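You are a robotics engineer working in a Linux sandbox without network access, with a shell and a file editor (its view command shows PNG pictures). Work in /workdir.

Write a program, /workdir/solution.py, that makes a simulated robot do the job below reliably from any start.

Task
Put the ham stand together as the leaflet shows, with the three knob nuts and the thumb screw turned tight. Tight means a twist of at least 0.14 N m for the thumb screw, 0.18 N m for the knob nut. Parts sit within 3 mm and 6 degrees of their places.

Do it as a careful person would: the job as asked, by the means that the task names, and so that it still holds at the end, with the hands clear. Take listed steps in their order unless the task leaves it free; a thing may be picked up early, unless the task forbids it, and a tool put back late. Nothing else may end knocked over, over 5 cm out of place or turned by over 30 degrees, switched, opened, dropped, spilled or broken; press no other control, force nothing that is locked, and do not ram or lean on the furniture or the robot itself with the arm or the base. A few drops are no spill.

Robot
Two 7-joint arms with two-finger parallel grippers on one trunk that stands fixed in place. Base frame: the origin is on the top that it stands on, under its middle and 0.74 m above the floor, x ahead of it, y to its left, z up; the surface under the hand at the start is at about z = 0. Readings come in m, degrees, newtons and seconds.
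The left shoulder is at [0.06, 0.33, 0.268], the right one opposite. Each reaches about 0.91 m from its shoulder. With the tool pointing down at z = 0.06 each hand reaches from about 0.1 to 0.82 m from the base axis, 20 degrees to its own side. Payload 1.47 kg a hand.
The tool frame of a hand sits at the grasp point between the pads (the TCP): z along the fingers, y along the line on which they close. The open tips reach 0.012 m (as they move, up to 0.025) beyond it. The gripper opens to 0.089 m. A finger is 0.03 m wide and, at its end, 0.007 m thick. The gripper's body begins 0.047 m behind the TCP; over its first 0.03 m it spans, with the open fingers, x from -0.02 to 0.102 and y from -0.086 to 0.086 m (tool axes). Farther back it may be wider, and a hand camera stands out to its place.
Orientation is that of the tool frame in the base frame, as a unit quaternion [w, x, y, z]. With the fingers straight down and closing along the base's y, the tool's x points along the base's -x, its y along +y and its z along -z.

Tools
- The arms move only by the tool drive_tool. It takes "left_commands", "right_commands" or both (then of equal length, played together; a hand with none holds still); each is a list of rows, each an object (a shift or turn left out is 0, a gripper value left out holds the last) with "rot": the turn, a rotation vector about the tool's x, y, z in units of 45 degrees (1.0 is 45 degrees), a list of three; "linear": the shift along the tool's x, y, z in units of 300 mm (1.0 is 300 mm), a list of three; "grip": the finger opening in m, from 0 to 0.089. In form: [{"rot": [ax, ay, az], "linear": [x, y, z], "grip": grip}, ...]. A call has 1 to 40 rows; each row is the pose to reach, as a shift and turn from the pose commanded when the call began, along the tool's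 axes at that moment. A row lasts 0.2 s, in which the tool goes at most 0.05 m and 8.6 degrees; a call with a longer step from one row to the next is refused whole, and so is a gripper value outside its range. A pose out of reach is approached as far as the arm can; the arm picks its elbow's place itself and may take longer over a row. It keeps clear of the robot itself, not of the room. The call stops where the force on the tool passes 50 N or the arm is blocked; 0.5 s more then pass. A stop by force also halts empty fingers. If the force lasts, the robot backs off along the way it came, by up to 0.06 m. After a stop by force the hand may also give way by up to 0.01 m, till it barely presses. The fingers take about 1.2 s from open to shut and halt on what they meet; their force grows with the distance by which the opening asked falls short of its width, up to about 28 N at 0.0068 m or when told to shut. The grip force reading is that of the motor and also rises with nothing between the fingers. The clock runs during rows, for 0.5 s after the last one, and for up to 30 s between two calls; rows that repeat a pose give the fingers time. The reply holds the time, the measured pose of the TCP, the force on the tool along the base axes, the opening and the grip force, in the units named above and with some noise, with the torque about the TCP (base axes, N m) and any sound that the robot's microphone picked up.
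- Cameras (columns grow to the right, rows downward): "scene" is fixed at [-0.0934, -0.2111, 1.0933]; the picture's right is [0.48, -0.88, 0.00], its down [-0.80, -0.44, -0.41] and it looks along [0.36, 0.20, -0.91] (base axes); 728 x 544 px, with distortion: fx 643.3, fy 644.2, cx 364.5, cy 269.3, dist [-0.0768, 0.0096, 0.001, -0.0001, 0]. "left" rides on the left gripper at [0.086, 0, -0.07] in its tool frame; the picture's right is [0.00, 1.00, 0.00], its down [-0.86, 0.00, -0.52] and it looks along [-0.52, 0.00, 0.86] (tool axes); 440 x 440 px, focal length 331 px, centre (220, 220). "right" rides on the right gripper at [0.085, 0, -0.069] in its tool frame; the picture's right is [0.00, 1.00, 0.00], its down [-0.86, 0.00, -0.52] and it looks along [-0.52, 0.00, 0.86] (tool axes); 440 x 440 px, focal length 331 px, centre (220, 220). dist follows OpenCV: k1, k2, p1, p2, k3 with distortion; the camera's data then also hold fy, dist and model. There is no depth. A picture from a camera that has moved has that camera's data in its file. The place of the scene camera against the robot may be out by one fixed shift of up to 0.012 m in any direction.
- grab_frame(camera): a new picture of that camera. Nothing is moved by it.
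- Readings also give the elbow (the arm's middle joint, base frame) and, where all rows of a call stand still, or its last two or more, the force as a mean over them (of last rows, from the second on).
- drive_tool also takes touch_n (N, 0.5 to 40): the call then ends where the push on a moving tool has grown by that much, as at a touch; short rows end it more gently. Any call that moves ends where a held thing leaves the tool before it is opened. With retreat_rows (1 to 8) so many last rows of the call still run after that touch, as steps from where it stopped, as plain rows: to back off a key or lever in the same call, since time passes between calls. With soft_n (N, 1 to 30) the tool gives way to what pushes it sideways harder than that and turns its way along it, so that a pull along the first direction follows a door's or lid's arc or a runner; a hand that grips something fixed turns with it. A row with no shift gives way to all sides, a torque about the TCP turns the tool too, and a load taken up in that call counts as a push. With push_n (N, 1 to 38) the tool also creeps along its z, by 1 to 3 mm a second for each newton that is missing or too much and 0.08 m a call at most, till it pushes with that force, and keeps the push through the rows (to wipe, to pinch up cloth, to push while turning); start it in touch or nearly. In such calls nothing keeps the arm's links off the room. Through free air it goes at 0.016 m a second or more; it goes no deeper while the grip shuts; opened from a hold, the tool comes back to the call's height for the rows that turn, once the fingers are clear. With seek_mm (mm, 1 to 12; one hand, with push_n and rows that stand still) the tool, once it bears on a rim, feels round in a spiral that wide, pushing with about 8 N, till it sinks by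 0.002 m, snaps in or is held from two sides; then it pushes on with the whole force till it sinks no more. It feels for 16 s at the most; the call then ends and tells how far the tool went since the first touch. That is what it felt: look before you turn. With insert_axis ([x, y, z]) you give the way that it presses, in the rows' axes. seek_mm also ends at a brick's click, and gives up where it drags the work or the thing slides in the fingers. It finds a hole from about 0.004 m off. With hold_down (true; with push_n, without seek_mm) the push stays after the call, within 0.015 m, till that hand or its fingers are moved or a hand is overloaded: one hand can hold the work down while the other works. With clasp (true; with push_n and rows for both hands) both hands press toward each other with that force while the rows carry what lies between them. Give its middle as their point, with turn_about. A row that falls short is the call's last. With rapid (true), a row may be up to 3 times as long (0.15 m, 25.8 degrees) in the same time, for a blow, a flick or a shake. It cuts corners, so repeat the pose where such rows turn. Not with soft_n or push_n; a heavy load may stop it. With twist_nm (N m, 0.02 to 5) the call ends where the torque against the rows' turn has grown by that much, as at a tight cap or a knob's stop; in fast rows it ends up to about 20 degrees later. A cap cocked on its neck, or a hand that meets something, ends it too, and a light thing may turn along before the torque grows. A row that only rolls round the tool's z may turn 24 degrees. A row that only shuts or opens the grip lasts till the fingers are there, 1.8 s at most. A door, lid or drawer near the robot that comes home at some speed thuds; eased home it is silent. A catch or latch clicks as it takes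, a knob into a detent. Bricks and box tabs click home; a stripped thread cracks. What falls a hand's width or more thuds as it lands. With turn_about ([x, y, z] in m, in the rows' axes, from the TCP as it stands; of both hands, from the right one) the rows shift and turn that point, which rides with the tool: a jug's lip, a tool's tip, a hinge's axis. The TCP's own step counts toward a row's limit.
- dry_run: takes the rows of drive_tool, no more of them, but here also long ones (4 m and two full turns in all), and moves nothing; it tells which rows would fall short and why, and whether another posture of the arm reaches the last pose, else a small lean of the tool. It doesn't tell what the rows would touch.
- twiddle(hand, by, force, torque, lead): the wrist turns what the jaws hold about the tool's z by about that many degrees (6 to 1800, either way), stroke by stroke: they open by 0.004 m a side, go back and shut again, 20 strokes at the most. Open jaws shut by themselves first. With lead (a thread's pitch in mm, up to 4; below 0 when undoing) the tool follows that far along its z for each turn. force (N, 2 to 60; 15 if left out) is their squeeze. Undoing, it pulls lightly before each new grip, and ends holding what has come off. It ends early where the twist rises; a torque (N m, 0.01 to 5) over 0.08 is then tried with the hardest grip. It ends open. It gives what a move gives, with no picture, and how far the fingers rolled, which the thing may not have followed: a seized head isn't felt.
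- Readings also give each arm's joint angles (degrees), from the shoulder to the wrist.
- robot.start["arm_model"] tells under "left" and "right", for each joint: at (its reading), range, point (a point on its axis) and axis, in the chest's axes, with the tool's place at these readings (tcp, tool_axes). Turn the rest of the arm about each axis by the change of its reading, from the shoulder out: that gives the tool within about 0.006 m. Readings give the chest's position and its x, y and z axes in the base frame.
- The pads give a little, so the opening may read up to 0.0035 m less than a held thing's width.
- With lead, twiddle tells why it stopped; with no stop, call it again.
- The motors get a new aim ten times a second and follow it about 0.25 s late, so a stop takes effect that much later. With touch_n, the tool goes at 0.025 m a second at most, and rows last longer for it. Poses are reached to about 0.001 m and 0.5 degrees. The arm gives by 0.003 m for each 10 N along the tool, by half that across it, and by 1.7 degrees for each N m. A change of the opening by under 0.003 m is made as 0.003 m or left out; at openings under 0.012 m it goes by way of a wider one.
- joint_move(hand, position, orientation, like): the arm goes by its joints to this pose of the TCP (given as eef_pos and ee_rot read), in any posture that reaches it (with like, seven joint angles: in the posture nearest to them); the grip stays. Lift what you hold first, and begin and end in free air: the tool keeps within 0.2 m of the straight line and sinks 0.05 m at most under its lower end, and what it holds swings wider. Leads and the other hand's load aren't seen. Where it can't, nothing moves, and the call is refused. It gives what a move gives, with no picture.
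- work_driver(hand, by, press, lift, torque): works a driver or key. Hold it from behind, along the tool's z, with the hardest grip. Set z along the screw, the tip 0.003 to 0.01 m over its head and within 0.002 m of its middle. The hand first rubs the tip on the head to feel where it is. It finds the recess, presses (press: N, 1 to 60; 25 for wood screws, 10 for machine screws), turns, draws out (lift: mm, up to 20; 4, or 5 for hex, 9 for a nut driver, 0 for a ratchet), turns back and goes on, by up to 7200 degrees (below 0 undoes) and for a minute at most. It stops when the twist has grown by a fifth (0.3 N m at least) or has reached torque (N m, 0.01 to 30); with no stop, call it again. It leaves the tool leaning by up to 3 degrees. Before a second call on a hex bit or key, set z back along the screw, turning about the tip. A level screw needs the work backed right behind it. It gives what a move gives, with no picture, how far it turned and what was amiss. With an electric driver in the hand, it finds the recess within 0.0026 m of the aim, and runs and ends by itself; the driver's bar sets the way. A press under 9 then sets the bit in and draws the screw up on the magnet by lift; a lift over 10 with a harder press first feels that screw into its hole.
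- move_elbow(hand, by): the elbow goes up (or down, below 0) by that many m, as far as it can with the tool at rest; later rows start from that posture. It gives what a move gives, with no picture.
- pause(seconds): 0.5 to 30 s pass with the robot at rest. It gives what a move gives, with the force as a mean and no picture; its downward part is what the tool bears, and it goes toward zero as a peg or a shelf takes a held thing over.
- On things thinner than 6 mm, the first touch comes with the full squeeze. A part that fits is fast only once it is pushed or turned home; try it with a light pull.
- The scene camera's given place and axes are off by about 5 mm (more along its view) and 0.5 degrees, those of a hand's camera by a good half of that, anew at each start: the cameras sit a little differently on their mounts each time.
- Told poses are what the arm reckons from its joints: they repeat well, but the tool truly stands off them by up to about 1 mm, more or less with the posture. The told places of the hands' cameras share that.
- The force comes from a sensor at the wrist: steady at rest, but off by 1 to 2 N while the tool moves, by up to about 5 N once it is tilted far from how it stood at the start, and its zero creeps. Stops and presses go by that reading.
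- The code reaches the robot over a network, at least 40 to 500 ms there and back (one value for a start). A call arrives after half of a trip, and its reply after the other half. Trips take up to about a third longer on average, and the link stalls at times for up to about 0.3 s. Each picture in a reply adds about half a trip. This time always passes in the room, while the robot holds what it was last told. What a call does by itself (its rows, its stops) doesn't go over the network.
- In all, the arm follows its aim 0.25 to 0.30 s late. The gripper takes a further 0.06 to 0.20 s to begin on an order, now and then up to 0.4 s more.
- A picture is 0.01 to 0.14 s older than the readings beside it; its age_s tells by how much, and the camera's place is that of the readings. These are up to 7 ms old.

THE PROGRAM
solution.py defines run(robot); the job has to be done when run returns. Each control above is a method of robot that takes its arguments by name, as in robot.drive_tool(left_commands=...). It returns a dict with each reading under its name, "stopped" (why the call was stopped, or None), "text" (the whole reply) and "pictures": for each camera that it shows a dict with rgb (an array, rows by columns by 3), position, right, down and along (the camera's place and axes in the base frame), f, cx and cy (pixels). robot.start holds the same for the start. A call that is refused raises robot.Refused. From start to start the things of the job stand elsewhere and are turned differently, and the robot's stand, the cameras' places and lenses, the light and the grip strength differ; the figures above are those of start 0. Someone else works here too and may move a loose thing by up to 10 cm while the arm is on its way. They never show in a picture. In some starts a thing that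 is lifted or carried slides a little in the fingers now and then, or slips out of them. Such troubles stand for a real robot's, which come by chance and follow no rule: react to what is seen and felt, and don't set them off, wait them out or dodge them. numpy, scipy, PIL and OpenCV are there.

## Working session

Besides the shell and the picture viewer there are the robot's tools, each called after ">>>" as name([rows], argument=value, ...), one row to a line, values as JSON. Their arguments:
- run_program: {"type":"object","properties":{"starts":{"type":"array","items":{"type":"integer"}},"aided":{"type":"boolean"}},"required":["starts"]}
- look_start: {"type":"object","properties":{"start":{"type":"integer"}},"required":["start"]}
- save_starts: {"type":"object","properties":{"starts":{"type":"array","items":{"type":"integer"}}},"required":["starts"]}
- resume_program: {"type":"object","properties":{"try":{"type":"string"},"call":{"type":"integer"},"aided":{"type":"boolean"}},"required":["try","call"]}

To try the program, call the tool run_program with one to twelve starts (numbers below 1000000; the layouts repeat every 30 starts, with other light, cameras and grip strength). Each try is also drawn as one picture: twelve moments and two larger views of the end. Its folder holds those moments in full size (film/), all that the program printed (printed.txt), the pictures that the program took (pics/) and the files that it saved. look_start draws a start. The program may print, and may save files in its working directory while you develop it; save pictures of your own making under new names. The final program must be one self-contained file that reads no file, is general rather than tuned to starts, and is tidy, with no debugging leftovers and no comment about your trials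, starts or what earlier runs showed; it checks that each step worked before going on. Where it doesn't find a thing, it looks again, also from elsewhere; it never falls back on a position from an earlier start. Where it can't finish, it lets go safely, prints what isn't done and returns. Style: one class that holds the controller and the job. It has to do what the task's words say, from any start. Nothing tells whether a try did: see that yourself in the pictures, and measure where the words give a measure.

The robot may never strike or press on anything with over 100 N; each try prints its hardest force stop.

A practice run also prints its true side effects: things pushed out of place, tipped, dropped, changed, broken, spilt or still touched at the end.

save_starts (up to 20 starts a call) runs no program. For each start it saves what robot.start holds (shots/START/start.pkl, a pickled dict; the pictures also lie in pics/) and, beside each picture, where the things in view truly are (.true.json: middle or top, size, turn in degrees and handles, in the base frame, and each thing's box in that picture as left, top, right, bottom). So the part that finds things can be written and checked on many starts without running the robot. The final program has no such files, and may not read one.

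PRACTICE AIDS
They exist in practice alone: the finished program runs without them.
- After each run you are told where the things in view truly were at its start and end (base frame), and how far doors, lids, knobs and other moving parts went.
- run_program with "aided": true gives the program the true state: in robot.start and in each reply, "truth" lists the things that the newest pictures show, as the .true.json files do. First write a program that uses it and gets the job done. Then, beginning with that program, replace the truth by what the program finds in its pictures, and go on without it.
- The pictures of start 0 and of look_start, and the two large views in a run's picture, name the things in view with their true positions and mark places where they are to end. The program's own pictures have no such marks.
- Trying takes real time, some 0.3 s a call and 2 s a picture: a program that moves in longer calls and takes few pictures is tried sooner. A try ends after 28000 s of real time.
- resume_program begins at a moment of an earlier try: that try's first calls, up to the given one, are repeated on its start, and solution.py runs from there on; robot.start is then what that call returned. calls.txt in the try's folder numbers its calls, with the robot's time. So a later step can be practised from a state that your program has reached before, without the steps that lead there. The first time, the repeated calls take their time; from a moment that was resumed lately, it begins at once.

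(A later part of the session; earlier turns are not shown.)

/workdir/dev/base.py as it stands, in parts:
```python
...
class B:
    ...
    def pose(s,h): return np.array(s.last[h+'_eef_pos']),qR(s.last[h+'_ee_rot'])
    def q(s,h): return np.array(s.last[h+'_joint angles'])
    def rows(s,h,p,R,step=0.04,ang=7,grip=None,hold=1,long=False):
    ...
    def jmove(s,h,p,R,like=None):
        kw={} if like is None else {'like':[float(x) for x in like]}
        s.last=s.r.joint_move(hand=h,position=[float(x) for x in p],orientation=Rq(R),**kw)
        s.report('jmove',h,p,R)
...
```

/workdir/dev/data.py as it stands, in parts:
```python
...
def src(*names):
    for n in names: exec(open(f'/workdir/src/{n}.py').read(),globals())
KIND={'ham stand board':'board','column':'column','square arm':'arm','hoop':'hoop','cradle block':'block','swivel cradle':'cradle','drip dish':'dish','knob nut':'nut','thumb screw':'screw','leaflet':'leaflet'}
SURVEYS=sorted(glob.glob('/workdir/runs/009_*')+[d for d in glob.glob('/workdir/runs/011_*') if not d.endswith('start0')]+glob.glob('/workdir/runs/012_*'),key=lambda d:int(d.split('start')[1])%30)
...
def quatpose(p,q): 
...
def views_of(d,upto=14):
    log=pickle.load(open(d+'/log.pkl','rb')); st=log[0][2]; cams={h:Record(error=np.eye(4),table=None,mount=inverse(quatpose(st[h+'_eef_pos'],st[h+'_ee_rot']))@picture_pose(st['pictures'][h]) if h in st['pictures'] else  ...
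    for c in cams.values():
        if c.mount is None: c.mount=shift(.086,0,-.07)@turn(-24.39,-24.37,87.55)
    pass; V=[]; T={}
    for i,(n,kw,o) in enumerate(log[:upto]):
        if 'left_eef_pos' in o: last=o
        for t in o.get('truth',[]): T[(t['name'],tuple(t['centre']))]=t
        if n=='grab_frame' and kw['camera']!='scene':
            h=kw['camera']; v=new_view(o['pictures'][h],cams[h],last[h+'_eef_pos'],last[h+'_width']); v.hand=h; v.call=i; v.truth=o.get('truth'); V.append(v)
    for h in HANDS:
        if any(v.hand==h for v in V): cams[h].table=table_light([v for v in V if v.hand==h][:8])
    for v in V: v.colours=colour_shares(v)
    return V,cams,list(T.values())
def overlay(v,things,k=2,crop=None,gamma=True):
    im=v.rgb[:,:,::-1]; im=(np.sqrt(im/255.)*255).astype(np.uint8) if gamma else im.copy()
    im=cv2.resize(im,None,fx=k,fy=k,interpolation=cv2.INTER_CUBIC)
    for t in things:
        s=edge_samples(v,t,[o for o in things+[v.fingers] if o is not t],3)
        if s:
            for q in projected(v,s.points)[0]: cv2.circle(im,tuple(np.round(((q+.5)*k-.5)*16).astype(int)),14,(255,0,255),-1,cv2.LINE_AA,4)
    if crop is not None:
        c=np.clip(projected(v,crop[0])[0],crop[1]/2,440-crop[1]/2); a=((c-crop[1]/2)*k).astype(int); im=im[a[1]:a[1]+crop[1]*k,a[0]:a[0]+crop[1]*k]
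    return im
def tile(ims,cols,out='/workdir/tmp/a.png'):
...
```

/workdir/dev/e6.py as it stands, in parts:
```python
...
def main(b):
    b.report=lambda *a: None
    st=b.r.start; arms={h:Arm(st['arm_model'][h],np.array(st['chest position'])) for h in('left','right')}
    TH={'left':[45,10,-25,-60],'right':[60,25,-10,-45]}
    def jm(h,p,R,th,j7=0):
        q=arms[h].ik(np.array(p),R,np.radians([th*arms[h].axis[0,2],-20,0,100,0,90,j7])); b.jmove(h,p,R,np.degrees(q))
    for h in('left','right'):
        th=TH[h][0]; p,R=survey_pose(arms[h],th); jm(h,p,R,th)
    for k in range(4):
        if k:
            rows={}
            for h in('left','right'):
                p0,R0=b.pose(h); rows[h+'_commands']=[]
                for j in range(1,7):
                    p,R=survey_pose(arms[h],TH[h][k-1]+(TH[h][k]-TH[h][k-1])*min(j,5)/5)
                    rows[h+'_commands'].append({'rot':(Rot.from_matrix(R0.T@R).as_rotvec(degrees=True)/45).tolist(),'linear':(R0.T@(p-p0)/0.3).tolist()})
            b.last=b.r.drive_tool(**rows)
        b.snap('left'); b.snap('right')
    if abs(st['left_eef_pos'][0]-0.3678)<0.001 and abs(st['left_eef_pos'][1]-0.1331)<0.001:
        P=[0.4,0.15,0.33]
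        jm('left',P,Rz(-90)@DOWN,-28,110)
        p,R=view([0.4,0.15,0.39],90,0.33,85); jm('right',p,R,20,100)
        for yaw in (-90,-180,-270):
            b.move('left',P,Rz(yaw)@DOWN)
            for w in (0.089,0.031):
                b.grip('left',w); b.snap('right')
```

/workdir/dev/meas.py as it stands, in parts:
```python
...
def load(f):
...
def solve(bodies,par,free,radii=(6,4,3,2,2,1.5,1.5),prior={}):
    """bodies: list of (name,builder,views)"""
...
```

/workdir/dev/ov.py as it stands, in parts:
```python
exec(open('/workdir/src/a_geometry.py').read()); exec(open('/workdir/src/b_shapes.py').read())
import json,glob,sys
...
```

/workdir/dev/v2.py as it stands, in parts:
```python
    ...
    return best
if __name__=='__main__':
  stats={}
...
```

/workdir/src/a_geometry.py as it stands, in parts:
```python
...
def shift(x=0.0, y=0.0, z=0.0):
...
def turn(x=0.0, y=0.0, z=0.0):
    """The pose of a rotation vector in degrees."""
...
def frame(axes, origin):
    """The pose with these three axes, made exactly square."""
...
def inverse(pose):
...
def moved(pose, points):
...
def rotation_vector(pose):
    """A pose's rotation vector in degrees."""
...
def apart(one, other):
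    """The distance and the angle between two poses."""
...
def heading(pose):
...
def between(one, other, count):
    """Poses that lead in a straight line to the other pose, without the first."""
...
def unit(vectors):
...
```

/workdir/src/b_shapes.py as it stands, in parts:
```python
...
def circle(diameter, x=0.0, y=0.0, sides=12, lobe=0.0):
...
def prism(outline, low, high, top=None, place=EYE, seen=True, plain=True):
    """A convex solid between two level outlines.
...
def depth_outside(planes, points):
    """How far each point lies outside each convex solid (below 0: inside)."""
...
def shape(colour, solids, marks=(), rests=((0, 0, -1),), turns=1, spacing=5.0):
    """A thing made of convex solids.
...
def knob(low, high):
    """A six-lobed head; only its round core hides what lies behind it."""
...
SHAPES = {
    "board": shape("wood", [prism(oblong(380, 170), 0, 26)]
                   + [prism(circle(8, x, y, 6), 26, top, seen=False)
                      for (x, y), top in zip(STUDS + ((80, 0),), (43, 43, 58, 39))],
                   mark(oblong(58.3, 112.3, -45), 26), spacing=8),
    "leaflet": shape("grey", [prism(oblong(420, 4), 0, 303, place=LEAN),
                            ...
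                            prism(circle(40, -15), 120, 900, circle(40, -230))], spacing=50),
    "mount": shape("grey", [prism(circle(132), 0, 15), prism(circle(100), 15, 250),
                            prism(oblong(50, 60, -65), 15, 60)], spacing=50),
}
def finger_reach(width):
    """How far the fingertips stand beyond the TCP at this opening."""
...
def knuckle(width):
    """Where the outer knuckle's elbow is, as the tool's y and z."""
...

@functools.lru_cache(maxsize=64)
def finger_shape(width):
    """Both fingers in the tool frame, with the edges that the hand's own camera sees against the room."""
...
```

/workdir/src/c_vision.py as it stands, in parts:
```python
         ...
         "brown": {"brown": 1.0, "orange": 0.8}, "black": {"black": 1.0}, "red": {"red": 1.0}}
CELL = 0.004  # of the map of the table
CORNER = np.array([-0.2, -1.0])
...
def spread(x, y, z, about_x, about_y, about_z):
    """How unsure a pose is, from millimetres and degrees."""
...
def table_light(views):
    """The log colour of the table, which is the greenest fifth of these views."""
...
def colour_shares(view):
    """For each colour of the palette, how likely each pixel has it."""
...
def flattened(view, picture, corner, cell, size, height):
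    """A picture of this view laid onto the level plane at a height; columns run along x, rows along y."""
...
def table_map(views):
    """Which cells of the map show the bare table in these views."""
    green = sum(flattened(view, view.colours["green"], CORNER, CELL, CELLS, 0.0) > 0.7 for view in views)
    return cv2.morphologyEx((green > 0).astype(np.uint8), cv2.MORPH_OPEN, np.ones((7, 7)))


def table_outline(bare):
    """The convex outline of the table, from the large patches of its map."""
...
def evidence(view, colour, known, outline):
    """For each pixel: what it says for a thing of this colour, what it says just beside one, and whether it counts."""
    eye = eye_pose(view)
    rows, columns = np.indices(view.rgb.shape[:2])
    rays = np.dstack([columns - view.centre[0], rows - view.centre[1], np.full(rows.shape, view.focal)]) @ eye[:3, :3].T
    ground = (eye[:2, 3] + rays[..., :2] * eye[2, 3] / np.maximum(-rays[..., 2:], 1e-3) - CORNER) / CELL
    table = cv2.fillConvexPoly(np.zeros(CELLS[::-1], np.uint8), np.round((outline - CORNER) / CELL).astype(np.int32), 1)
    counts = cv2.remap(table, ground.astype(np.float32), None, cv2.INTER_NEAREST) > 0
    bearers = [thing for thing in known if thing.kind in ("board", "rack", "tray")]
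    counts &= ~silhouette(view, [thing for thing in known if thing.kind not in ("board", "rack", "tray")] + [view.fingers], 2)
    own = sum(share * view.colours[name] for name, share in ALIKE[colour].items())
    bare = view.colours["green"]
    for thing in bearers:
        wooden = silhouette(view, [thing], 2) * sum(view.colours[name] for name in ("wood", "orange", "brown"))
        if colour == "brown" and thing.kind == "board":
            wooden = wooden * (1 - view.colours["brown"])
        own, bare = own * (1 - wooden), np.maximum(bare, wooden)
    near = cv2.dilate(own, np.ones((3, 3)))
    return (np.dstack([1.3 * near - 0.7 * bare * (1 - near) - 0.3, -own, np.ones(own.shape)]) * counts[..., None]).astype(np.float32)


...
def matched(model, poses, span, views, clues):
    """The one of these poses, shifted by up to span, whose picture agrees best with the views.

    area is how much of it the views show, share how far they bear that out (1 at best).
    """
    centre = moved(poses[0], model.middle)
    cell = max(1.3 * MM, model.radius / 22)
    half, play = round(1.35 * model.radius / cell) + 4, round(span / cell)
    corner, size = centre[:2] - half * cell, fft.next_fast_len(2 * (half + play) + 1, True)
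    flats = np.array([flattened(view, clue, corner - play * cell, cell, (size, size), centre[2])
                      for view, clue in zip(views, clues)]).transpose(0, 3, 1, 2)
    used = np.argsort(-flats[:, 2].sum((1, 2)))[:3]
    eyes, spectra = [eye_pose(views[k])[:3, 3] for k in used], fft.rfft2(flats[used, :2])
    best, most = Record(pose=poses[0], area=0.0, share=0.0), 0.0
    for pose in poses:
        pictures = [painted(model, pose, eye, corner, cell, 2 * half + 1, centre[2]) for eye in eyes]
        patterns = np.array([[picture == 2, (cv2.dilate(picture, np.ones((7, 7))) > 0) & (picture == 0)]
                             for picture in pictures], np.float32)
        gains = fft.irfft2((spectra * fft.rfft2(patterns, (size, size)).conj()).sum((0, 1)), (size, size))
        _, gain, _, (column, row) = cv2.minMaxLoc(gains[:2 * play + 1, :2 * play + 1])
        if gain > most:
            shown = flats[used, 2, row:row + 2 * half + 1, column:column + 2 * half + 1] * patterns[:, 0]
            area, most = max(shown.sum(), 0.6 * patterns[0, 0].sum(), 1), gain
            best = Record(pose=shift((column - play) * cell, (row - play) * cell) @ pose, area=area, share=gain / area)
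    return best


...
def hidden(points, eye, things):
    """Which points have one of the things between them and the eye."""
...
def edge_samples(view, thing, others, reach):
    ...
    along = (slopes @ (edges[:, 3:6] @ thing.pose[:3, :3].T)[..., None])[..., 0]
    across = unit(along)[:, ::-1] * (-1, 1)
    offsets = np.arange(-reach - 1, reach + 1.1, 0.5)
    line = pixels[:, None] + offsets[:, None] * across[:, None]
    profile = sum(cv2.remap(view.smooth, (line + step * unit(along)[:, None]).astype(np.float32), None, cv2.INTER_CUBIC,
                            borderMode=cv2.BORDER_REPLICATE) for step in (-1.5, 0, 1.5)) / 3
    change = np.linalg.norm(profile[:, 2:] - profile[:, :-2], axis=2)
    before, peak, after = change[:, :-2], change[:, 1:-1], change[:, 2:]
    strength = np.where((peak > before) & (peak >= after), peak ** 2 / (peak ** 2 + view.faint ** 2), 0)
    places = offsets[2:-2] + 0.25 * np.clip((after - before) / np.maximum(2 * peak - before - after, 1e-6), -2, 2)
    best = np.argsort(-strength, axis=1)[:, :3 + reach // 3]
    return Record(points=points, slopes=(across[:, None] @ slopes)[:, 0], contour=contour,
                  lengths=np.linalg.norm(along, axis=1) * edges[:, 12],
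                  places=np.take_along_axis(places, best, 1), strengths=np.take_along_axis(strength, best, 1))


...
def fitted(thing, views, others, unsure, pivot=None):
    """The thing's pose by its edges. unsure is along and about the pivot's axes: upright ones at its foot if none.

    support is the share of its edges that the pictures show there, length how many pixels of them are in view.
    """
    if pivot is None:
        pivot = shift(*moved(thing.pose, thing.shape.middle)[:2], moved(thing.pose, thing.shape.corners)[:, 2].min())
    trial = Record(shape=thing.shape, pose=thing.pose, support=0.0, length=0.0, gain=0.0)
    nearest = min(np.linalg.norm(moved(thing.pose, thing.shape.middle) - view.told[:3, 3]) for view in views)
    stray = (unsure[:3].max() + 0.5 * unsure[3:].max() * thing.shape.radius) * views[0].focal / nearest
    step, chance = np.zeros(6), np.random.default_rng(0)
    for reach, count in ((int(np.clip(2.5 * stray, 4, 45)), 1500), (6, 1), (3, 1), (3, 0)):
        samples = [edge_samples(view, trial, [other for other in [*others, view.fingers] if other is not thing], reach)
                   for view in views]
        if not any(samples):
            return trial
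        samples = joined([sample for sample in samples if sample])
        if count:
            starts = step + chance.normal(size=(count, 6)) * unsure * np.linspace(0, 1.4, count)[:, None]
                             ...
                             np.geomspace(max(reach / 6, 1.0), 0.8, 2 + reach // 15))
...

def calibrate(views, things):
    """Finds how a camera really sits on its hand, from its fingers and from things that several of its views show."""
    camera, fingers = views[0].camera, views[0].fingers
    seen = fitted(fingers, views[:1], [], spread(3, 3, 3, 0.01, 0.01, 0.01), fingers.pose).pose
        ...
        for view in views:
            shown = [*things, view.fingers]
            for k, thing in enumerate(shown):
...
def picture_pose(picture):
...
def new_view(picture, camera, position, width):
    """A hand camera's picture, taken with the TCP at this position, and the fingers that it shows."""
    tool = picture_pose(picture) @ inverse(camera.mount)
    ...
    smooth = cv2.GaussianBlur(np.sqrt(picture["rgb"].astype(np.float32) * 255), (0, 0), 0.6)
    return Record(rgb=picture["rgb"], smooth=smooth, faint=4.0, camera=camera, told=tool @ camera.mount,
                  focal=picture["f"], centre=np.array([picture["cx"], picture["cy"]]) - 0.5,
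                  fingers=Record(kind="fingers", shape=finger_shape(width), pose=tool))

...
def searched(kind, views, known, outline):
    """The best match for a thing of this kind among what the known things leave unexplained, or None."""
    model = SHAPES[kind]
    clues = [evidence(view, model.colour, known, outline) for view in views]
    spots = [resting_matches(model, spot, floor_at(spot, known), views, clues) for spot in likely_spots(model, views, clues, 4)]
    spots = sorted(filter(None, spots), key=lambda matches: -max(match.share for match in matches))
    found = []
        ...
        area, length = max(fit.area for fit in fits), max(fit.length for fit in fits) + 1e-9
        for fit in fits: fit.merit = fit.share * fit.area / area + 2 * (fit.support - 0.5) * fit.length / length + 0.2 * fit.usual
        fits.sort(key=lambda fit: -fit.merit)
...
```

```bash
cd /workdir; python3 - <<'E'
s=open('src/c_vision.py').read()
i=s.index("        for fit in fits: fit.merit")
s=s[:i]+'''        found.append(max(fits, key=lambda fit: fit.share * fit.area / area + 2 * (fit.support - 0.5) * fit.length / length
                         + 0.2 * fit.usual))
    return max((fit for fit in found if fit.share + fit.support > 1.1), key=lambda fit: fit.share + fit.support, default=None)
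'''
s=s.replace('''    model = SHAPES[kind]
    clues =''','''    model = SHAPES[kind]
    for view in views:
        view.colours = view.colours or colour_shares(view)
    clues =''').replace("faint=4.0, camera=camera,","colours=None, camera=camera,").replace("view.faint ** 2","FAINT ** 2")
s=s.replace("CELL = 0.004","FAINT = 4.0  # the step in brightness that counts as half an edge\nCELL = 0.004")
s=s.replace('flattened(view, view.colours["green"], CORNER','flattened(view, colour_shares(view)["green"], CORNER')
open('src/c_vision.py','w').write(s)
s=open('src/b_shapes.py').read()
s=s.replace('''prism(circle(100), 15, 250),
''','''prism(circle(100), 15, 150), prism(circle(125), 150, 330),
''')
open('src/b_shapes.py','w').write(s)
E
cat > src/d_arms.py <<'E'
# --------------------------------------------------------------------------------- arms and grips

WIDEST = 0.089
DOWN = turn(y=180)


def arm_from(model, chest):
    axes, points = unit(np.array(model["axis"])), np.array(model["point"]) + chest
    twists = np.zeros((7, 4, 4))
    twists[:, :3, :3], twists[:, :3, 3] = np.cross(np.eye(3), axes[:, None]), np.cross(points, axes)
    return Record(at=np.array(model["at"]), limits=np.array(model["range"]), axes=axes, points=points, twists=twists,
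                  home=frame(model["tool_axes"], np.array(model["tcp"]) + chest), shoulder=points[0],
                  span=np.linalg.norm(points[3] - points[1]) + np.linalg.norm(points[5] - points[3]))


def forward(arm, joints):
    """For rows of joint angles: the tool's poses, and a point on each joint's axis with its direction."""
    angles = np.radians(joints - arm.at).T[..., None, None]
    steps = EYE + np.sin(angles) * arm.twists[:, None] + (1 - np.cos(angles)) * (arm.twists @ arm.twists)[:, None]
    chain = np.stack(list(itertools.accumulate(steps, np.matmul)), 1)
    return (chain[:, -1] @ arm.home, (chain[..., :3, :3] @ arm.points[..., None])[..., 0] + chain[..., :3, 3],
            (chain[..., :3, :3] @ arm.axes[..., None])[..., 0])


def postures(arm, poses):
    """Elbow-up joint angles for these tool poses, and how much strain each means (infinite: out of reach)."""
    wrists = poses[:, :3, 3] - 0.25 * poses[:, :3, 2] - arm.shoulder
    joints = np.tile([0.0, -20, 0, 100, 0, 80, 0], (len(poses), 1))
    joints[:, 0] = np.degrees(np.arctan2(wrists[:, 1], wrists[:, 0])) * arm.axes[0, 2]
    roll = inverse(forward(arm, joints)[0]) @ poses
    sense = arm.axes[6] @ arm.home[:3, 2]
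    joints[:, 6] = sense * np.degrees(np.arctan2(roll[:, 1, 0] - roll[:, 0, 1], roll[:, 0, 0] + roll[:, 1, 1]))
    free = [0, 1, 3, 4, 5, 6]
    for _ in range(14):
        tools, points, axes = forward(arm, joints)
        error = np.hstack([poses[:, :3, 3] - tools[:, :3, 3], 0.15 * np.cross(tools[:, :3, :3], poses[:, :3, :3], axis=1).sum(2)])
        slopes = np.dstack([np.cross(axes, tools[:, None, :3, 3] - points), 0.3 * axes])[:, free]
        step = np.linalg.solve(slopes @ slopes.transpose(0, 2, 1) + 1e-4 * np.eye(6), slopes @ error[..., None])[..., 0]
        joints[:, free] += np.degrees(step * np.minimum(1, 0.4 / (np.abs(step).max(1, keepdims=True) + 1e-9)))
    joints[:, 6] = (joints[:, 6] + 180) % 360 - 180
    slack = np.minimum(joints - arm.limits[:, 0], arm.limits[:, 1] - joints) - (15, 5, 0, 4, 15, 8, 15)
    stretch = arm.span - 0.006 - np.linalg.norm(points[:, 5] - arm.shoulder, axis=1)
    strain = np.exp(-np.abs(slack.min(1)) / 10) + np.exp(-np.abs(stretch) / 0.02) + (joints[:, 4] / 90) ** 2
    fine = (np.linalg.norm(error, axis=1) < 5e-4) & (slack.min(1) > 0) & (stretch > 0) & (joints[:, 5] > 10)
    return joints, np.where(fine, strain, np.inf)


def hand_balls(width, opening):
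    """Balls (middle and radius, in the tool frame) that cover a hand which works between these two openings."""
    inner, tip = opening / 2 / MM, finger_reach(width) / MM
    elbow_y, elbow_z = np.array(knuckle(opening)) / MM
    side = [(x, inner + 3.8, tip - z, 3.8) for x in (-11.5, -4, 4, 11.5) for z in (3.8, 11)]
    side += [(x, inner + 7, tip - z, 7) for x in (-9, 0, 9) for z in (18, 28, 38)]
    side += [(x, y, z, 11) for x in (-6, 6) for y, z in ((inner + 14, tip - 48), (inner + 21, tip - 60), (elbow_y, elbow_z))]
    side += [(0, (elbow_y + 35) / 2, (elbow_z - 90) / 2, 17), (0, 27, -71, 25), (0, 22, -100, 31), (0, 10, -132, 40)]
    middle = [(0, 0, -71, 25), (0, 0, -165, 50), (0, 0, -205, 50), (0, 0, -250, 52), (-42, 0, -91, 21), (-42, 0, -110, 21),
              (92, 0, -81, 21), (71, 0, -98, 11), (54, 0, -113, 11)]
    return np.vstack([side, np.array(side) * (1, -1, 1, 1), middle]) * MM


def clearance(arm, joints, balls, things):
    """For each posture, the least room between the arm, with these balls on its tool, and the things or the table."""
    tools, points, _ = forward(arm, joints)
    forearm = points[:, None, 3] + np.linspace(0, 1, 7)[:, None] * (points[:, 5] - points[:, 3])[:, None]
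    centres = np.concatenate([balls[:, :3] @ tools[:, :3, :3].transpose(0, 2, 1) + tools[:, None, :3, 3], forearm], 1)
    radii = np.broadcast_to(np.r_[balls[:, 3], 0.07, 0.075, 0.075, 0.07, 0.06, 0.055, 0.055], centres.shape[:2])
    room = np.minimum(centres[..., 2] - radii + 0.004, 0.04)
    for thing in things:
        local = moved(inverse(thing.pose), centres)
        low, high = thing.shape.corners.min(0), thing.shape.corners.max(0)
        boxed = np.linalg.norm(local - np.clip(local, low, high), axis=2) - radii
        near = boxed < room
        room[near] = np.minimum(room[near], np.maximum(boxed[near], depth_outside(thing.shape.planes, local[near]).min(1) - radii[near]))
    return room.min(1)


def hold(point, across, width, depth, dislike=0.0):
    """The grips that close across a point of a part, from every side; the fingertips go past it by depth."""
    point, width, across = np.array(point) * MM, width * MM, unit(np.array(across, float))
    down = unit(across * across[2] - (0, 0, 1))
    middle = frame([np.cross(across, down), across, down], point)
    return [Record(pose=middle @ turn(y=pitch) @ turn(z=roll) @ shift(z=depth * MM - finger_reach(width)), point=point,
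                   width=width, dislike=dislike) for pitch in range(0, 360, 15) for roll in (0, 180)]


def knob_holds(height):
    return [grip for across in circle(2, sides=24)[:12] for depth, dislike in ((5, 0.0), (0, 0.5))
            for grip in hold((0, 0, height), (*across, 0), 31, depth, dislike)]


X, Y = (1, 0, 0), (0, 1, 0)
GRIPS = {
    "column": hold((0, 0, 70), X, 30, 13) + hold((0, 0, 70), Y, 30, 13) + hold((0, 0, 70), Y, 30, 4, 0.5),
    "block": [grip for x in (-25, 0, 35) for depth in (6, 0) for grip in hold((x, 0, 11), Y, 50, depth, 0.5 * (depth == 0) + abs(x + 25) / 200)],
    "cradle": hold((0, 0, 28), X, 44, 6) + hold((0, 0, 28), X, 44, 0, 0.5)
    + [grip for x in (-13, 13) for side in (-1, 1) for grip in hold((x, side * 44.5, 56.2), (0, -side * 0.675, 0.738), 4, 9, 1.5)],
    "arm": [grip for across in (X, Y) for depth in (14, 3) for grip in hold((0, 0, 111), across, 22, depth, 0.5 * (depth < 14))],
    "hoop": hold((0, 0, 108), X, 22, 10) + hold((0, 0, 69.5), Y, 78, 4, 1.0),
    "dish": hold((0, 0, 18), X, 55.6, 6) + [grip for side in (-1, 1) for grip in hold((side * 26.7, 0, 18), X, 2.3, 6, 0.3)
                                            + hold((0, side * 53.7, 18), Y, 2.3, 6, 0.6)],
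    "nut": knob_holds(12),
    "screw": knob_holds(31),
}


def lean(poses):
    """How far these tool poses are from pointing straight down, in degrees."""
    return np.degrees(np.arccos(np.clip(-poses[..., 2, 2], -1, 1)))


def line(start, end, stride=0.045, swing=8.0):
    """Rows that lead straight from one pose to another."""
    distance, angle = apart(start, end)
    return between(start, end, max(1, math.ceil(distance / stride), math.ceil(angle / swing)))


def sweep(arm, start, end):
    """Rows that lead from one posture to another by the joints."""
    fine = forward(arm, np.linspace(start, end, 21))[0]
    longest = max(max(distance / 0.044, angle / 7.8) for distance, angle in map(apart, fine, fine[1:]))
    return list(forward(arm, np.linspace(start, end, math.ceil(20 * longest + 1e-6) + 1)[1:])[0])
E
cat > dev/k1.py <<'E'
exec(open('/workdir/dev/data.py').read()); src('a_geometry','b_shapes','c_vision','d_arms')
np.set_printoptions(precision=2,suppress=True,linewidth=200)
st=pickle.load(open('/workdir/shots/0/start.pkl','rb'))
for h in HANDS:
    arm=arm_from(st['arm_model'][h],np.array(st['chest position']))
    for z in (0.03,0.15,0.3,0.4):
      for tilt in (-45,-30,0,30,45):
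        r=np.arange(0.05,0.95,0.01); P=np.array([shift(*arm.shoulder[:2])@turn(z=20)@shift(x,0,z)@turn(y=-tilt)@turn(z=180)@DOWN for x in r]); q,s=postures(arm,P); ok=np.isfinite(s)
        if h=='left' or (z==0.03 and tilt==0): print(h,z,tilt,r[ok][[0,-1]] if ok.any() else None,ok.sum(),q[ok][0],q[ok][-1])
t=time.time(); P=np.tile(P,(20,1,1)); q,s=postures(arm,P); print(len(P),time.time()-t)
print({k:len(v) for k,v in GRIPS.items()},len(hand_balls(.03,.05)))
E
python3 dev/k1.py
```

```text
left 0.03 -45 [0.05 0.52] 48 [-20.    -9.9    0.   173.8   -0.    61.09   0.  ] [-20.    70.97   0.    40.93  -0.01 113.09   0.01]
left 0.03 -30 [0.1  0.58] 49 [-20.   -20.98   0.   176.28  -0.    54.69   0.  ] [-20.    67.11   0.    44.16  -0.01  98.72   0.01]
left 0.03 0 [0.24 0.71] 48 [-20.   -17.72   0.   175.1   -0.01  22.61   0.01] [-20.    65.77   0.    47.42  -0.01  66.8    0.01]
left 0.03 30 [0.73 0.82] 10 [-20.    50.26   0.    89.07  -0.03  10.67   0.02] [-20.    72.11   0.    47.6   -0.02  30.29   0.01]
left 0.03 45 [0.86 0.86] 1 [-20.    81.72   0.    38.85  -0.03  14.42   0.02] [-20.    81.72   0.    38.85  -0.03  14.42   0.02]
left 0.15 -45 [0.05 0.51] 47 [-20.   -39.84   0.   167.62  -0.    97.22   0.  ] [-20.    59.85   0.    41.54  -0.01 123.59   0.01]
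left 0.15 -30 [0.05 0.57] 53 [-20.   -64.27   0.   173.72  -0.   100.54   0.01] [-20.    58.58   0.    39.99  -0.01 111.42   0.01]
left 0.15 0 [0.17 0.7 ] 54 [-20.   -69.62   0.   176.06  -0.    73.55   0.01] [-20.    56.38   0.    44.7   -0.01  78.9    0.01]
left 0.15 30 [0.34 0.82] 24 [-20.   -36.23   0.   175.65  -0.01  10.58   0.01] [-20.    61.04   0.    47.96  -0.02  40.99   0.01]
left 0.15 45 [0.82 0.87] 6 [-20.    53.16   0.    71.48  -0.03  10.35   0.02] [-20.    70.44   0.    39.83  -0.02  24.73   0.01]
left 0.3 -45 [0.05 0.46] 42 [-20.   -47.28   0.   146.32  -0.   125.95   0.  ] [-20.    43.49   0.    45.49  -0.   136.01   0.01]
left 0.3 -30 [0.05 0.51] 47 [-20.   -60.88   0.   147.92  -0.   122.95   0.  ] [-20.    40.18   0.    47.11  -0.   122.7    0.01]
left 0.3 0 [0.05 0.65] 61 [-20.01 -90.3    0.   152.63   0.   117.66  -0.  ] [-20.    42.63   0.    43.81  -0.01  93.55   0.01]
left 0.3 30 [0.13 0.79] 67 [ -19.99 -110.74    0.    165.17   -0.01   95.57    0.01] [-20.    48.24   0.    46.05  -0.01  55.7    0.01]
left 0.3 45 [0.26 0.85] 43 [-19.99 -94.81   0.   176.71  -0.01  53.09   0.01] [-20.    55.93   0.    41.58  -0.02  37.48   0.01]
left 0.4 -45 [0.05 0.41] 37 [-20.   -43.24   0.   127.63  -0.   140.6    0.  ] [-20.    36.25   0.    40.34  -0.   148.4    0.01]
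left 0.4 -30 [0.05 0.45] 41 [-20.   -52.97   0.   127.66  -0.   135.29   0.  ] [-20.    30.47   0.    45.6   -0.   133.91   0.01]
left 0.4 0 [0.05 0.59] 55 [-20.02 -75.14   0.   131.86   0.   123.27  -0.01] [-20.    32.33   0.    43.47  -0.01 104.19   0.01]
left 0.4 30 [0.13 0.75] 63 [-20.05 -91.16   0.   145.88   0.02  95.26  -0.04] [-20.    40.64   0.    42.22  -0.01  67.14   0.01]
left 0.4 45 [0.18 0.81] 64 [-20.01 -99.1    0.   157.11   0.    76.98  -0.  ] [-20.    43.17   0.    47.26  -0.01  44.56   0.01]
right 0.03 0 [0.24 0.71] 48 [ 19.99 -17.73   0.   175.14   0.    22.58  -0.01] [20.   65.67  0.   47.61 -0.   66.71 -0.01]
1800 0.07706117630004883
{'column': 144, 'block': 288, 'cradle': 288, 'arm': 192, 'hoop': 96, 'dish': 240, 'nut': 1152, 'screw': 1152} 63
```

```bash
cd /workdir; python3 - <<'E'
s=open('src/d_arms.py').read()
s=s.replace("(15, 5, 0, 4, 15, 8, 15)","(15, 5, 0, 2, 15, 8, 15)")
s=s.replace('''def lean(poses):''','''def opening_for(width):
    return min(width + 0.016, WIDEST)


@functools.lru_cache(maxsize=None)
def grips_of(kind):
    """The grips of a kind that the open hand can slide onto."""
    def free(grip):
        balls = np.vstack([hand_balls(grip.width, opening_for(grip.width)) - (0, 0, back, 0) for back in (0, 0.015, 0.03, 0.05)])
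        return (depth_outside(SHAPES[kind].planes, moved(grip.pose, balls[:, :3])).min(1) > balls[:, 3] + MM).all()
    return [grip for grip in GRIPS[kind] if free(grip)]


def squared_up(grip, tool):
    """The grip that results when the fingers close on a part from this tool pose, given in the part's frame."""
    across = grip.pose[:3, 1]
    pose = shift(*grip.point) @ turn(*np.degrees(np.cross(tool[:3, 1], across))) @ shift(*-grip.point) @ tool
    return Record(**{**vars(grip), "pose": shift(*across * (across @ (grip.point - pose[:3, 3]))) @ pose})


def longest_run(costs, most):
    """The start and length of the longest stretch of finite costs round a circle, and the cheapest of those."""
    twice = np.r_[costs, costs]
    for length in range(most, 0, -1):
        sums = [twice[start:start + length].mean() for start in range(len(costs))]
        if np.isfinite(min(sums)):
            return int(np.argmin(sums)), length
    return 0, 0


def lean(poses):''')
s=s.replace("def hand_balls(width","@functools.lru_cache(maxsize=64)\ndef hand_balls(width")
open('src/d_arms.py','w').write(s)
s=open('src/c_vision.py').read()
s=s.replace("[other for other in [*others, view.fingers] if other is not thing]","[other for other in [*others, *view.riders] if other is not thing]")
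s=s.replace('+ [view.fingers], 2)','+ view.riders, 2)')
s=s.replace("views[0].camera, views[0].fingers","views[0].camera, views[0].riders[0]").replace("shown = [*things, view.fingers]","shown = [*things, view.riders[0]]")
s=s.replace('''fingers=Record(kind="fingers", shape=finger_shape(width), pose=tool))''','''tool=tool, riders=[Record(shape=finger_shape(round(width, 4)), pose=tool)])''')
s=s.replace('''"""A hand camera's picture, taken with the TCP at this position, and the fingers that it shows."""''','''"""A hand camera's picture, taken with the TCP at this position. Its riders are what goes along with the hand."""''')
open('src/c_vision.py','w').write(s)
s=open('dev/data.py').read().replace("things+[v.fingers]","things+v.riders"); open('dev/data.py','w').write(s)
E
cat > src/e_job.py <<'E'
# ---------------------------------------------------------------------------------------- the job

def step(name, kind, on, seat, entry, twist=0.0):
    """A step of the leaflet: the part sits at seat in the frame of what it is on, entry below where they first meet."""
    return Record(name=name, kind=kind, on=on, seat=shift(*np.array(seat) * MM), entry=entry * MM, twist=twist)


STEPS = (step("column", "column", "board", (-135, 0, 26), 17),
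         step("first knob nut of the column", "nut", "board", (*STUDS[0], 31), 12, 0.28),
         step("second knob nut of the column", "nut", "board", (*STUDS[1], 31), 12, 0.28),
         step("cradle block", "block", "board", (90, 0, 26), 32),
         step("knob nut of the cradle block", "nut", "board", (*STUDS[2], 46), 12, 0.28),
         step("swivel cradle", "cradle", "cradle block", (45, 0, 1), 19),
         step("square arm", "arm", "column", (0, 0, 5), 80),
         step("hoop", "hoop", "square arm", (0, 0, 99), 26),
         step("thumb screw", "screw", "hoop", (0, 0, 95), 19, 0.23),
         step("drip dish", "dish", "board", (-45, 0, 18), 8))
RACK = {"arm": shift(-0.05, 0, 0.004) @ turn(z=90), "hoop": shift(0.035, 0, 0.006) @ turn(z=90)}
SEARCH_ORDER = ("column", "hoop", "block", "dish", "cradle", "arm", "screw", "nut")
SURVEYS = ((0.42, (-60, -25, 10, 45)), (0.32, (-80, -40, 0, 40, 80)), (0.5, (-45, -10, 25, 60)))
HOVER = 0.09  # how far back from a grip the hand first looks at the part
LIFT = 0.05
TRIES = 8


class HamStand:
    """Finds the parts and mounts them in the leaflet's order. One hand works while the other is parked."""

    def __init__(self, robot):
        self.robot, self.state = robot, robot.start
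        chest = np.array(self.state["chest position"])
        self.arms = {hand: arm_from(self.state["arm_model"][hand], chest) for hand in HANDS}
        self.cameras = {hand: Record(mount=inverse(self.tool(hand)) @ picture_pose(self.state["pictures"][hand]),
                                     error=EYE, table=None) for hand in HANDS}
        self.own = [Record(kind="pole", shape=SHAPES["pole"], pose=EYE)]
        self.own += [Record(kind="mount", shape=SHAPES["mount"], pose=shift(*arm.shoulder[:2])) for arm in self.arms.values()]
        self.fixtures, self.loose, self.mounted = [], [], {}
        self.hand, self.held, self.outline = "left", None, None
        self.balked = []
        self.done = []

    # ------------------------------------------------------------------------------------- moving

    def tool(self, hand=None):
        hand = hand or self.hand
        w, x, y, z = self.state[hand + "_ee_rot"]
        return frame(Rotation.from_quat([x, y, z, w]).as_matrix().T, self.state[hand + "_eef_pos"])

    def reading(self, name):
        return np.array(self.state[f"{self.hand}_{name}"])

    def call(self, control, **arguments):
        try:
            self.state = getattr(self.robot, control)(**arguments)
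        except self.robot.Refused as refusal:
            raise RuntimeError(f"the robot refused a move: {refusal}") from None
        if self.held:
            self.held.pose = self.tool() @ inverse(self.held.grip.pose)

    def drive(self, poses, grips=None, **options):
        """Leads the working hand through these poses, a row each. Tells why it stopped early, if it did."""
        base, sent = self.tool(), 0
        while sent < len(poses):
            rows = []
            for k in range(sent, min(sent + 40, len(poses))):
                change = inverse(base) @ poses[k]
                spin = rotation_vector(change)
                if np.linalg.norm(spin) > 172:
                    break
                rows.append({"rot": (spin / 45).tolist(), "linear": (change[:3, 3] / 0.3).tolist()})
                if grips and grips[k] is not None:
                    rows[-1]["grip"] = float(grips[k])
            self.call("drive_tool", **{self.hand + "_commands": rows}, **options)
            self.check_hold()
            if self.state["stopped"]:
                return self.state["stopped"]
            sent += len(rows)
            base = poses[sent - 1]
        return None

    def check_hold(self):
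        if self.held and (self.reading("width") < self.held.grip.width - 0.007 or "left the" in (self.state["stopped"] or "")):
            part = self.let_go()
            part.lost = True
            raise RuntimeError(f"the {part.kind} slipped out of the fingers")

    def go(self, poses, opening=None):
        """Moves through free air, and makes sure that the hand has arrived."""
        stopped = self.drive([*poses, poses[-1]], [opening] + [None] * len(poses))
        distance, angle = apart(self.tool(), poses[-1])
        if stopped or distance > 0.005 or angle > 3:
            self.balked.append((self.hand, poses[-1]))
            raise RuntimeError(f"the {self.hand} hand fell short of a pose: {stopped or 'out of reach'}")

    def move(self, pose):
        self.go(line(self.tool(), pose))

    def feel(self, pose, force, slow=0.004):
        """Goes straight to a pose, gently over the last part of the way. Tells whether it touched something."""
        start = self.tool()
        distance = apart(start, pose)[0]
        near = between(start, pose, 100)[int(99 * max(0.0, 1 - slow / max(distance, 1e-6)))]
        return bool(self.drive(line(start, near, 0.005) + line(near, pose, 0.0012) + [pose], touch_n=force))

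    def fingers(self, opening):
        self.drive([self.tool()], [opening])

    def things(self, *but):
        everything = [*self.own, *self.fixtures, *self.mounted.values(), *self.loose]
        return [thing for thing in everything if thing is not self.held and not any(thing is one for one in but)]

    def balls(self, opening=None):
        """The balls that cover the working hand and what it holds."""
        width = round(float(self.reading("width")), 3)
        balls = np.vstack([hand_balls(one, one) for one in {width, opening or width}])
        if self.held:
            edges = self.held.shape.edges[:, :3]
            points = moved(inverse(self.held.grip.pose), edges[::max(1, len(edges) // 60)])
            balls = np.vstack([balls, np.c_[points, np.full(len(points), 0.003)]])
        return balls

    def route(self, goal, opening):
        """The best way to a pose: straight up, over by the joints, and straight down."""
        arm, balls, things = self.arms[self.hand], self.balls(opening), self.things()
        ends = np.array([self.tool(), goal])
        best, least = None, np.inf
        for height in sorted({*ends[:, 2, 3], 0.0, *np.arange(0.12, 0.56, 0.04)}):
            tops = []
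            for end in ends:
                inward = unit(np.r_[arm.shoulder[:2] - end[:2, 3], 0])
                rise = max(0.0, height - end[2, 3])
                choices = np.array([shift(*inward * pull * rise + (0, 0, rise)) @ end for pull in (0, 0.3, 0.6, 1, -0.5)])
                tops.append(choices[np.argmax(np.isfinite(postures(arm, choices)[1]))])
            joints, strain = postures(arm, np.array(tops))
            if not np.isfinite(strain[tops[0][2, 3] <= ends[0, 2, 3] + 1e-6 and 1 or 0:]).all():
                continue
            rows = line(ends[0], tops[0]) + sweep(arm, *joints) + line(tops[1], goal)
            rows = [row for row, last in zip(rows, [ends[0], *rows]) if not np.allclose(row, last, atol=1e-4)] or [goal]
            fine = np.array([ends[0], *[pose for last, row in zip([ends[0], *rows], rows) for pose in between(last, row, 2)]])
            room = clearance(arm, postures(arm, fine)[0], balls, things)
            gone = np.r_[0, np.cumsum(np.linalg.norm(np.diff(fine[:, :3, 3], axis=0), axis=1))]
            wanted = np.minimum(0.025, np.minimum(room[0] + 0.15 * gone, room[-1] + 0.15 * (gone[-1] - gone)) - 0.002)
            cost = len(rows) + 3000 * max(0.0, (wanted - room).max())
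            if cost < least and (room > np.minimum(wanted, 0.008) - 0.002).all():
                best, least = rows, cost
            if least < len(rows) + 1:
                break
        if best is None:
            self.balked.append((self.hand, goal))
            raise RuntimeError(f"no free way for the {self.hand} hand")
        return best

    def travel(self, goal, opening=None):
        self.go(self.route(goal, opening), opening)
        if abs(self.reading("joint angles")[2]) > 20:
            self.call("move_elbow", hand=self.hand, by=0.1)

    def outlook(self, hand, reach, bearing):
        """The pose from which a hand sees the table round its shoulder; a bearing above 0 is outward."""
        arm = self.arms[hand]
        return (shift(*arm.shoulder[:2], 0.55) @ turn(z=bearing * np.sign(arm.shoulder[1])) @ shift(reach) @ turn(z=180)
                @ turn(y=23) @ DOWN @ shift(*-self.cameras[hand].mount[:3, 3]))

    def park(self):
        self.travel(self.outlook(self.hand, 0.42, 45))

    def take_turn(self, hand):
        if hand != self.hand:
            self.park()
            self.hand = hand

    def unfold(self):
        """Brings both arms into the elbow-up posture that all later moves keep."""
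        for hand, bearing in (("right", 45), ("left", -25)):
            pose = self.outlook(hand, 0.42, bearing)
            x, y, z, w = Rotation.from_matrix(pose[:3, :3]).as_quat().tolist()
            self.call("joint_move", hand=hand, position=pose[:3, 3].tolist(), orientation=[w, x, y, z],
                      like=postures(self.arms[hand], pose[None])[0][0].tolist())

    # ------------------------------------------------------------------------------------ looking

    def look(self):
        picture = self.robot.grab_frame(camera=self.hand)["pictures"][self.hand]
        view = new_view(picture, self.cameras[self.hand], self.reading("eef_pos"), float(self.reading("width")))
        if self.held:
            view.riders.append(Record(shape=self.held.shape, pose=view.tool @ inverse(self.held.grip.pose)))
        return view

    def survey(self):
        """Finds everything on the table anew, and looks again from elsewhere while something is missing."""
        views = []
        for reach, bearings in SURVEYS:
            for hand in sorted(HANDS, key=lambda one: one != self.hand):
                first = not views or hand == self.hand
                self.take_turn(hand)
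                for bearing in bearings if first else bearings[::-1]:
                    self.travel(self.outlook(hand, reach, bearing), WIDEST)
                    views.append(self.look())
            if self.take_stock(views):
                return

    def take_stock(self, views):
        """Lists what these views show. Tells whether nothing is missing."""
        first = not self.fixtures
        by_camera = [[view for view in views if view.camera is camera] for camera in self.cameras.values()]
        for own in by_camera:
            own[0].camera.table = table_light(own)
        self.outline = table_outline(table_map(views))
        self.fixtures, self.loose = [], []
        board = searched("board", views, self.own, self.outline)
        if not board:
            return False
        self.shift_stand(board.pose)
        for kind in ("leaflet", "tray", "rack"):
            self.fixtures += filter(None, [searched(kind, views, self.things(), self.outline)])
        for own in by_camera if first else ():
            calibrate(own, [board, *self.fixtures])
        wanted = [step.kind for step in STEPS if step.name not in self.mounted]
        self.loose = [part for part in self.racked(views) if part.kind in wanted]
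        for kind in SEARCH_ORDER:
            for _ in range(wanted.count(kind) - len(self.parts(kind))):
                self.loose += filter(None, [searched(kind, views, self.things(), self.outline)])
        for own in by_camera if first else ():
            calibrate(own, [board, *self.fixtures, *self.loose])
        self.shift_stand(fitted(self.mounted["board"], views, self.things(), spread(3, 3, 0.3, 0.05, 0.05, 1)).pose)
        for thing in self.fixtures + self.loose:
            thing.pose = fitted(thing, views, self.things(), spread(3, 3, 1, 0.2, 0.2, 2)).pose
            thing.lost = False
        return len(self.loose) == len(wanted) and len(self.fixtures) == 3

    def racked(self, views):
        """The parts that stand in the rack, whichever way round it is."""
        ways = [[]]
        for rack, flip in itertools.product([thing for thing in self.fixtures if thing.kind == "rack"], (0, 180)):
            guesses = {kind: Record(shape=SHAPES[kind], pose=rack.pose @ turn(z=flip) @ slot) for kind, slot in RACK.items()}
            fits = [Record(**vars(fitted(guess, views, self.things(), spread(3, 3, 1, 0.5, 0.5, 2))), kind=kind)
                    for kind, guess in guesses.items()]
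            ways.append([fit for fit in fits if fit.support > 0.6])
        return max(ways, key=lambda fits: sum(fit.support for fit in fits))

    def parts(self, kind):
        return [part for part in self.loose if part.kind == kind]

    def shift_stand(self, pose):
        """Notes that the board, with all that is on it, has this pose."""
        board = self.mounted.setdefault("board", Record(kind="board", shape=SHAPES["board"], pose=pose))
        change = pose @ inverse(board.pose)
        for thing in self.mounted.values():
            thing.pose = change @ thing.pose

    def sighted(self, thing, views, unsure, pivot=None, wider=None):
        """The thing's pose in these views if they show it about where it should be, else None.

        A pose farther off, within wider, is believed only if it fits clearly better.
        """
        fit = fitted(thing, views, self.things(), unsure, pivot)
        if wider is not None:
            other = fitted(thing, views, self.things(), wider, pivot)
            fit = other if other.support > fit.support + 0.08 else fit
        return fit.pose if fit.support > 0.5 and fit.length > 40 else None

    def vantage(self, point, height, views=()):
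        """Goes to where the camera looks down on a point, from another side than in these views."""
        poses = np.array([shift(*point) @ turn(z=yaw) @ DOWN @ shift(slant * height - 0.086, 0, 0.07 - height)
                          for yaw in range(0, 360, 20) for slant in (0.45, 0.8)])
        eyes = (poses @ self.cameras[self.hand].mount)[:, :3, 3]
        dislike = np.array([3 * hidden(point[None] + (0, 0, 0.03), eye, self.things())[0] + 0.3 * (k % 2)
                            + sum(4 * math.exp(-np.linalg.norm(eye - view.told[:3, 3]) / 0.08) for view in views)
                            for k, eye in enumerate(eyes)])
        costs = {hand: self.access(hand, poses, self.balls(), self.things(), 0, 0) + dislike
                 for hand in ([self.hand] if self.held else HANDS)}
        hand = min(costs, key=lambda one: costs[one].min() + (one != self.hand))
        if not np.isfinite(costs[hand].min()):
            raise RuntimeError("no hand can look there")
        self.take_turn(hand)
        self.travel(poses[costs[hand].argmin()], None if self.held else WIDEST)
        return self.look()

    def find(self, thing):
        """Finds a thing that isn't where it was: from above that place, else by a new survey."""
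        spot, views = moved(thing.pose, thing.shape.middle) * (1, 1, 0), []
        board = thing.kind == "board"
        for _ in range(3):
            views.append(self.vantage(spot, 0.45 if board else 0.36, views))
            known = self.things(*self.mounted.values()) if board else self.things(thing)
            found = len(views) > 1 and searched(thing.kind, views, known, self.outline)
            if found:
                self.shift_stand(found.pose) if board else vars(thing).update(pose=found.pose)
                thing.lost = False
                return
        if self.held:
            raise RuntimeError(f"the {thing.kind} is not to be seen")
        self.survey()

    # ----------------------------------------------------------------------------------- planning

    def access(self, hand, poses, balls, things, back, rise):
        """What it costs a hand to work at each pose, with room to back off along the tool and to rise."""
        arm, costs = self.arms[hand], np.zeros(len(poses))
        for one, pose in self.balked:
            costs[(one == hand) & (np.linalg.norm(poses[:, :2, 3] - pose[:2, 3], axis=1) < 0.06)
                  & (np.einsum("nij,ij->n", poses[:, :3, :3], pose[:3, :3]) > 2.8)] = np.inf
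        ways = [(0.0, 0.0)] + [(0.0, up) for up in np.arange(rise, 0.005, -0.02)]
        for behind, up in ways + [(behind, 0.0) for behind in np.arange(back, 0.005, -0.03)]:
            live = np.flatnonzero(np.isfinite(costs) & ((behind < rise + 0.005) * (lean(poses) < 3) * behind == 0))
            if len(live):
                joints, strain = postures(arm, shift(z=up) @ poses[live] @ shift(z=-behind))
                live, joints, strain, costs[live] = live[np.isfinite(strain)], joints[np.isfinite(strain)], strain[np.isfinite(strain)], np.maximum(costs[live], strain)
                room = clearance(arm, joints, balls, things) if len(live) else np.zeros(0)
                costs[live] = np.maximum(costs[live], np.where(room > 0.002, strain + 2 * np.exp(-np.abs(room) / 0.006), np.inf))
        return costs

    def handling(self, hand, part, poses, grips, rise, most_lean):
        """The cost of each grip on the part at each pose."""
        tools = poses[:, None] @ np.array([grip.pose for grip in grips])
        widths = np.broadcast_to([grip.width for grip in grips], tools.shape[:2])
        costs = np.where(lean(tools) < most_lean, lean(tools) / 30, np.inf)
        costs[np.argsort(np.argsort(costs + np.random.default_rng(0).random(costs.shape), axis=None)).reshape(costs.shape) >= 1200] = np.inf
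        for width in np.unique(widths):
            some = np.isfinite(costs) & (widths == width)
            costs[some] += self.access(hand, tools[some], hand_balls(width, opening_for(width)), self.things(part), HOVER * 0.7, rise)
        return costs

    def plans(self, part, pose, goals, rise):
        """The ways to take the part from a pose to one of the goals with one grip, the best first."""
        every = [self.held.grip] if part is self.held and pose is part.pose else None
        for most_lean in (8, 33, 66):
            found = []
            for hand in [self.hand] if every else HANDS:
                grips, taking = every, np.zeros(1)
                if not every:
                    grips = [grip for grip in grips_of(part.kind) if abs((pose @ grip.pose)[2, 1]) < 0.35
                             and lean(goals @ grip.pose).min() < most_lean and lean(pose @ grip.pose) < most_lean]
                    if not grips:
                        continue
                    taking = self.handling(hand, part, pose[None], grips, self.lift_for(part), most_lean)[0]
                    taking += [grip.dislike + 4 * abs((pose @ grip.pose)[2, 1]) for grip in grips]
                    kept = [k for k in np.argsort(taking + [lean(goals @ grip.pose).min() / 30 for grip in grips])[:24]
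                            if np.isfinite(taking[k])]
                    grips, taking = [grips[k] for k in kept], taking[kept] + 0.2 * (hand != self.hand)
                if grips:
                    costs = self.handling(hand, part, goals, grips, rise, most_lean) + taking
                    costs += self.roll_cost(hand, pose, goals, grips)
                    found += [Record(cost=row.min(), hand=hand, grip=grips[row.argmin()], goal=k)
                              for k, row in enumerate(costs) if np.isfinite(row.min())]
            if found:
                return sorted(found, key=lambda plan: plan.cost)
        return []

    def roll_cost(self, hand, pose, goals, grips):
        """A little more for plans that turn the wrist far."""
        holds = np.array([grip.pose for grip in grips])
        taking = postures(self.arms[hand], pose @ holds)[0][:, 6]
        placing = postures(self.arms[hand], (goals[:, None] @ holds).reshape(-1, 4, 4))[0][:, 6].reshape(len(goals), -1)
        return (np.abs(placing - taking) + np.abs(taking - self.state[hand + "_joint angles"][6])) / 800

    def lift_for(self, part):
        return getattr(part, "entry", 0.0) + LIFT

    def seat(self, step):
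        return self.mounted[step.on].pose @ step.seat

    def seats(self, step):
        """The poses in which the part sits right."""
        turns = 24 if step.twist else SHAPES[step.kind].turns
        return np.array([self.seat(step) @ turn(z=360 * k / turns) for k in range(turns)])

    def free_spots(self, part, towards):
        """Spots of the table with room for the part, within easy reach of the shoulders nearest to it and to a point."""
        spots = np.array(list(itertools.product(np.arange(0.1, 0.7, 0.03), np.arange(-0.7, 0.7, 0.03), [0.0])))
        room = np.array([cv2.pointPolygonTest(self.outline.astype(np.float32), (x, y), True) - 0.05 for x, y, _ in spots])
        for thing in self.things(part):
            local = moved(inverse(thing.pose), spots)
            room = np.minimum(room, np.linalg.norm(local - np.clip(local, thing.shape.corners.min(0), thing.shape.corners.max(0)), axis=1))
        costs = np.where(room > part.shape.radius + 0.012, 0.3 * np.exp(-np.abs(room - part.shape.radius) / 0.05), np.inf)
        for point in (part.pose[:3, 3], towards):
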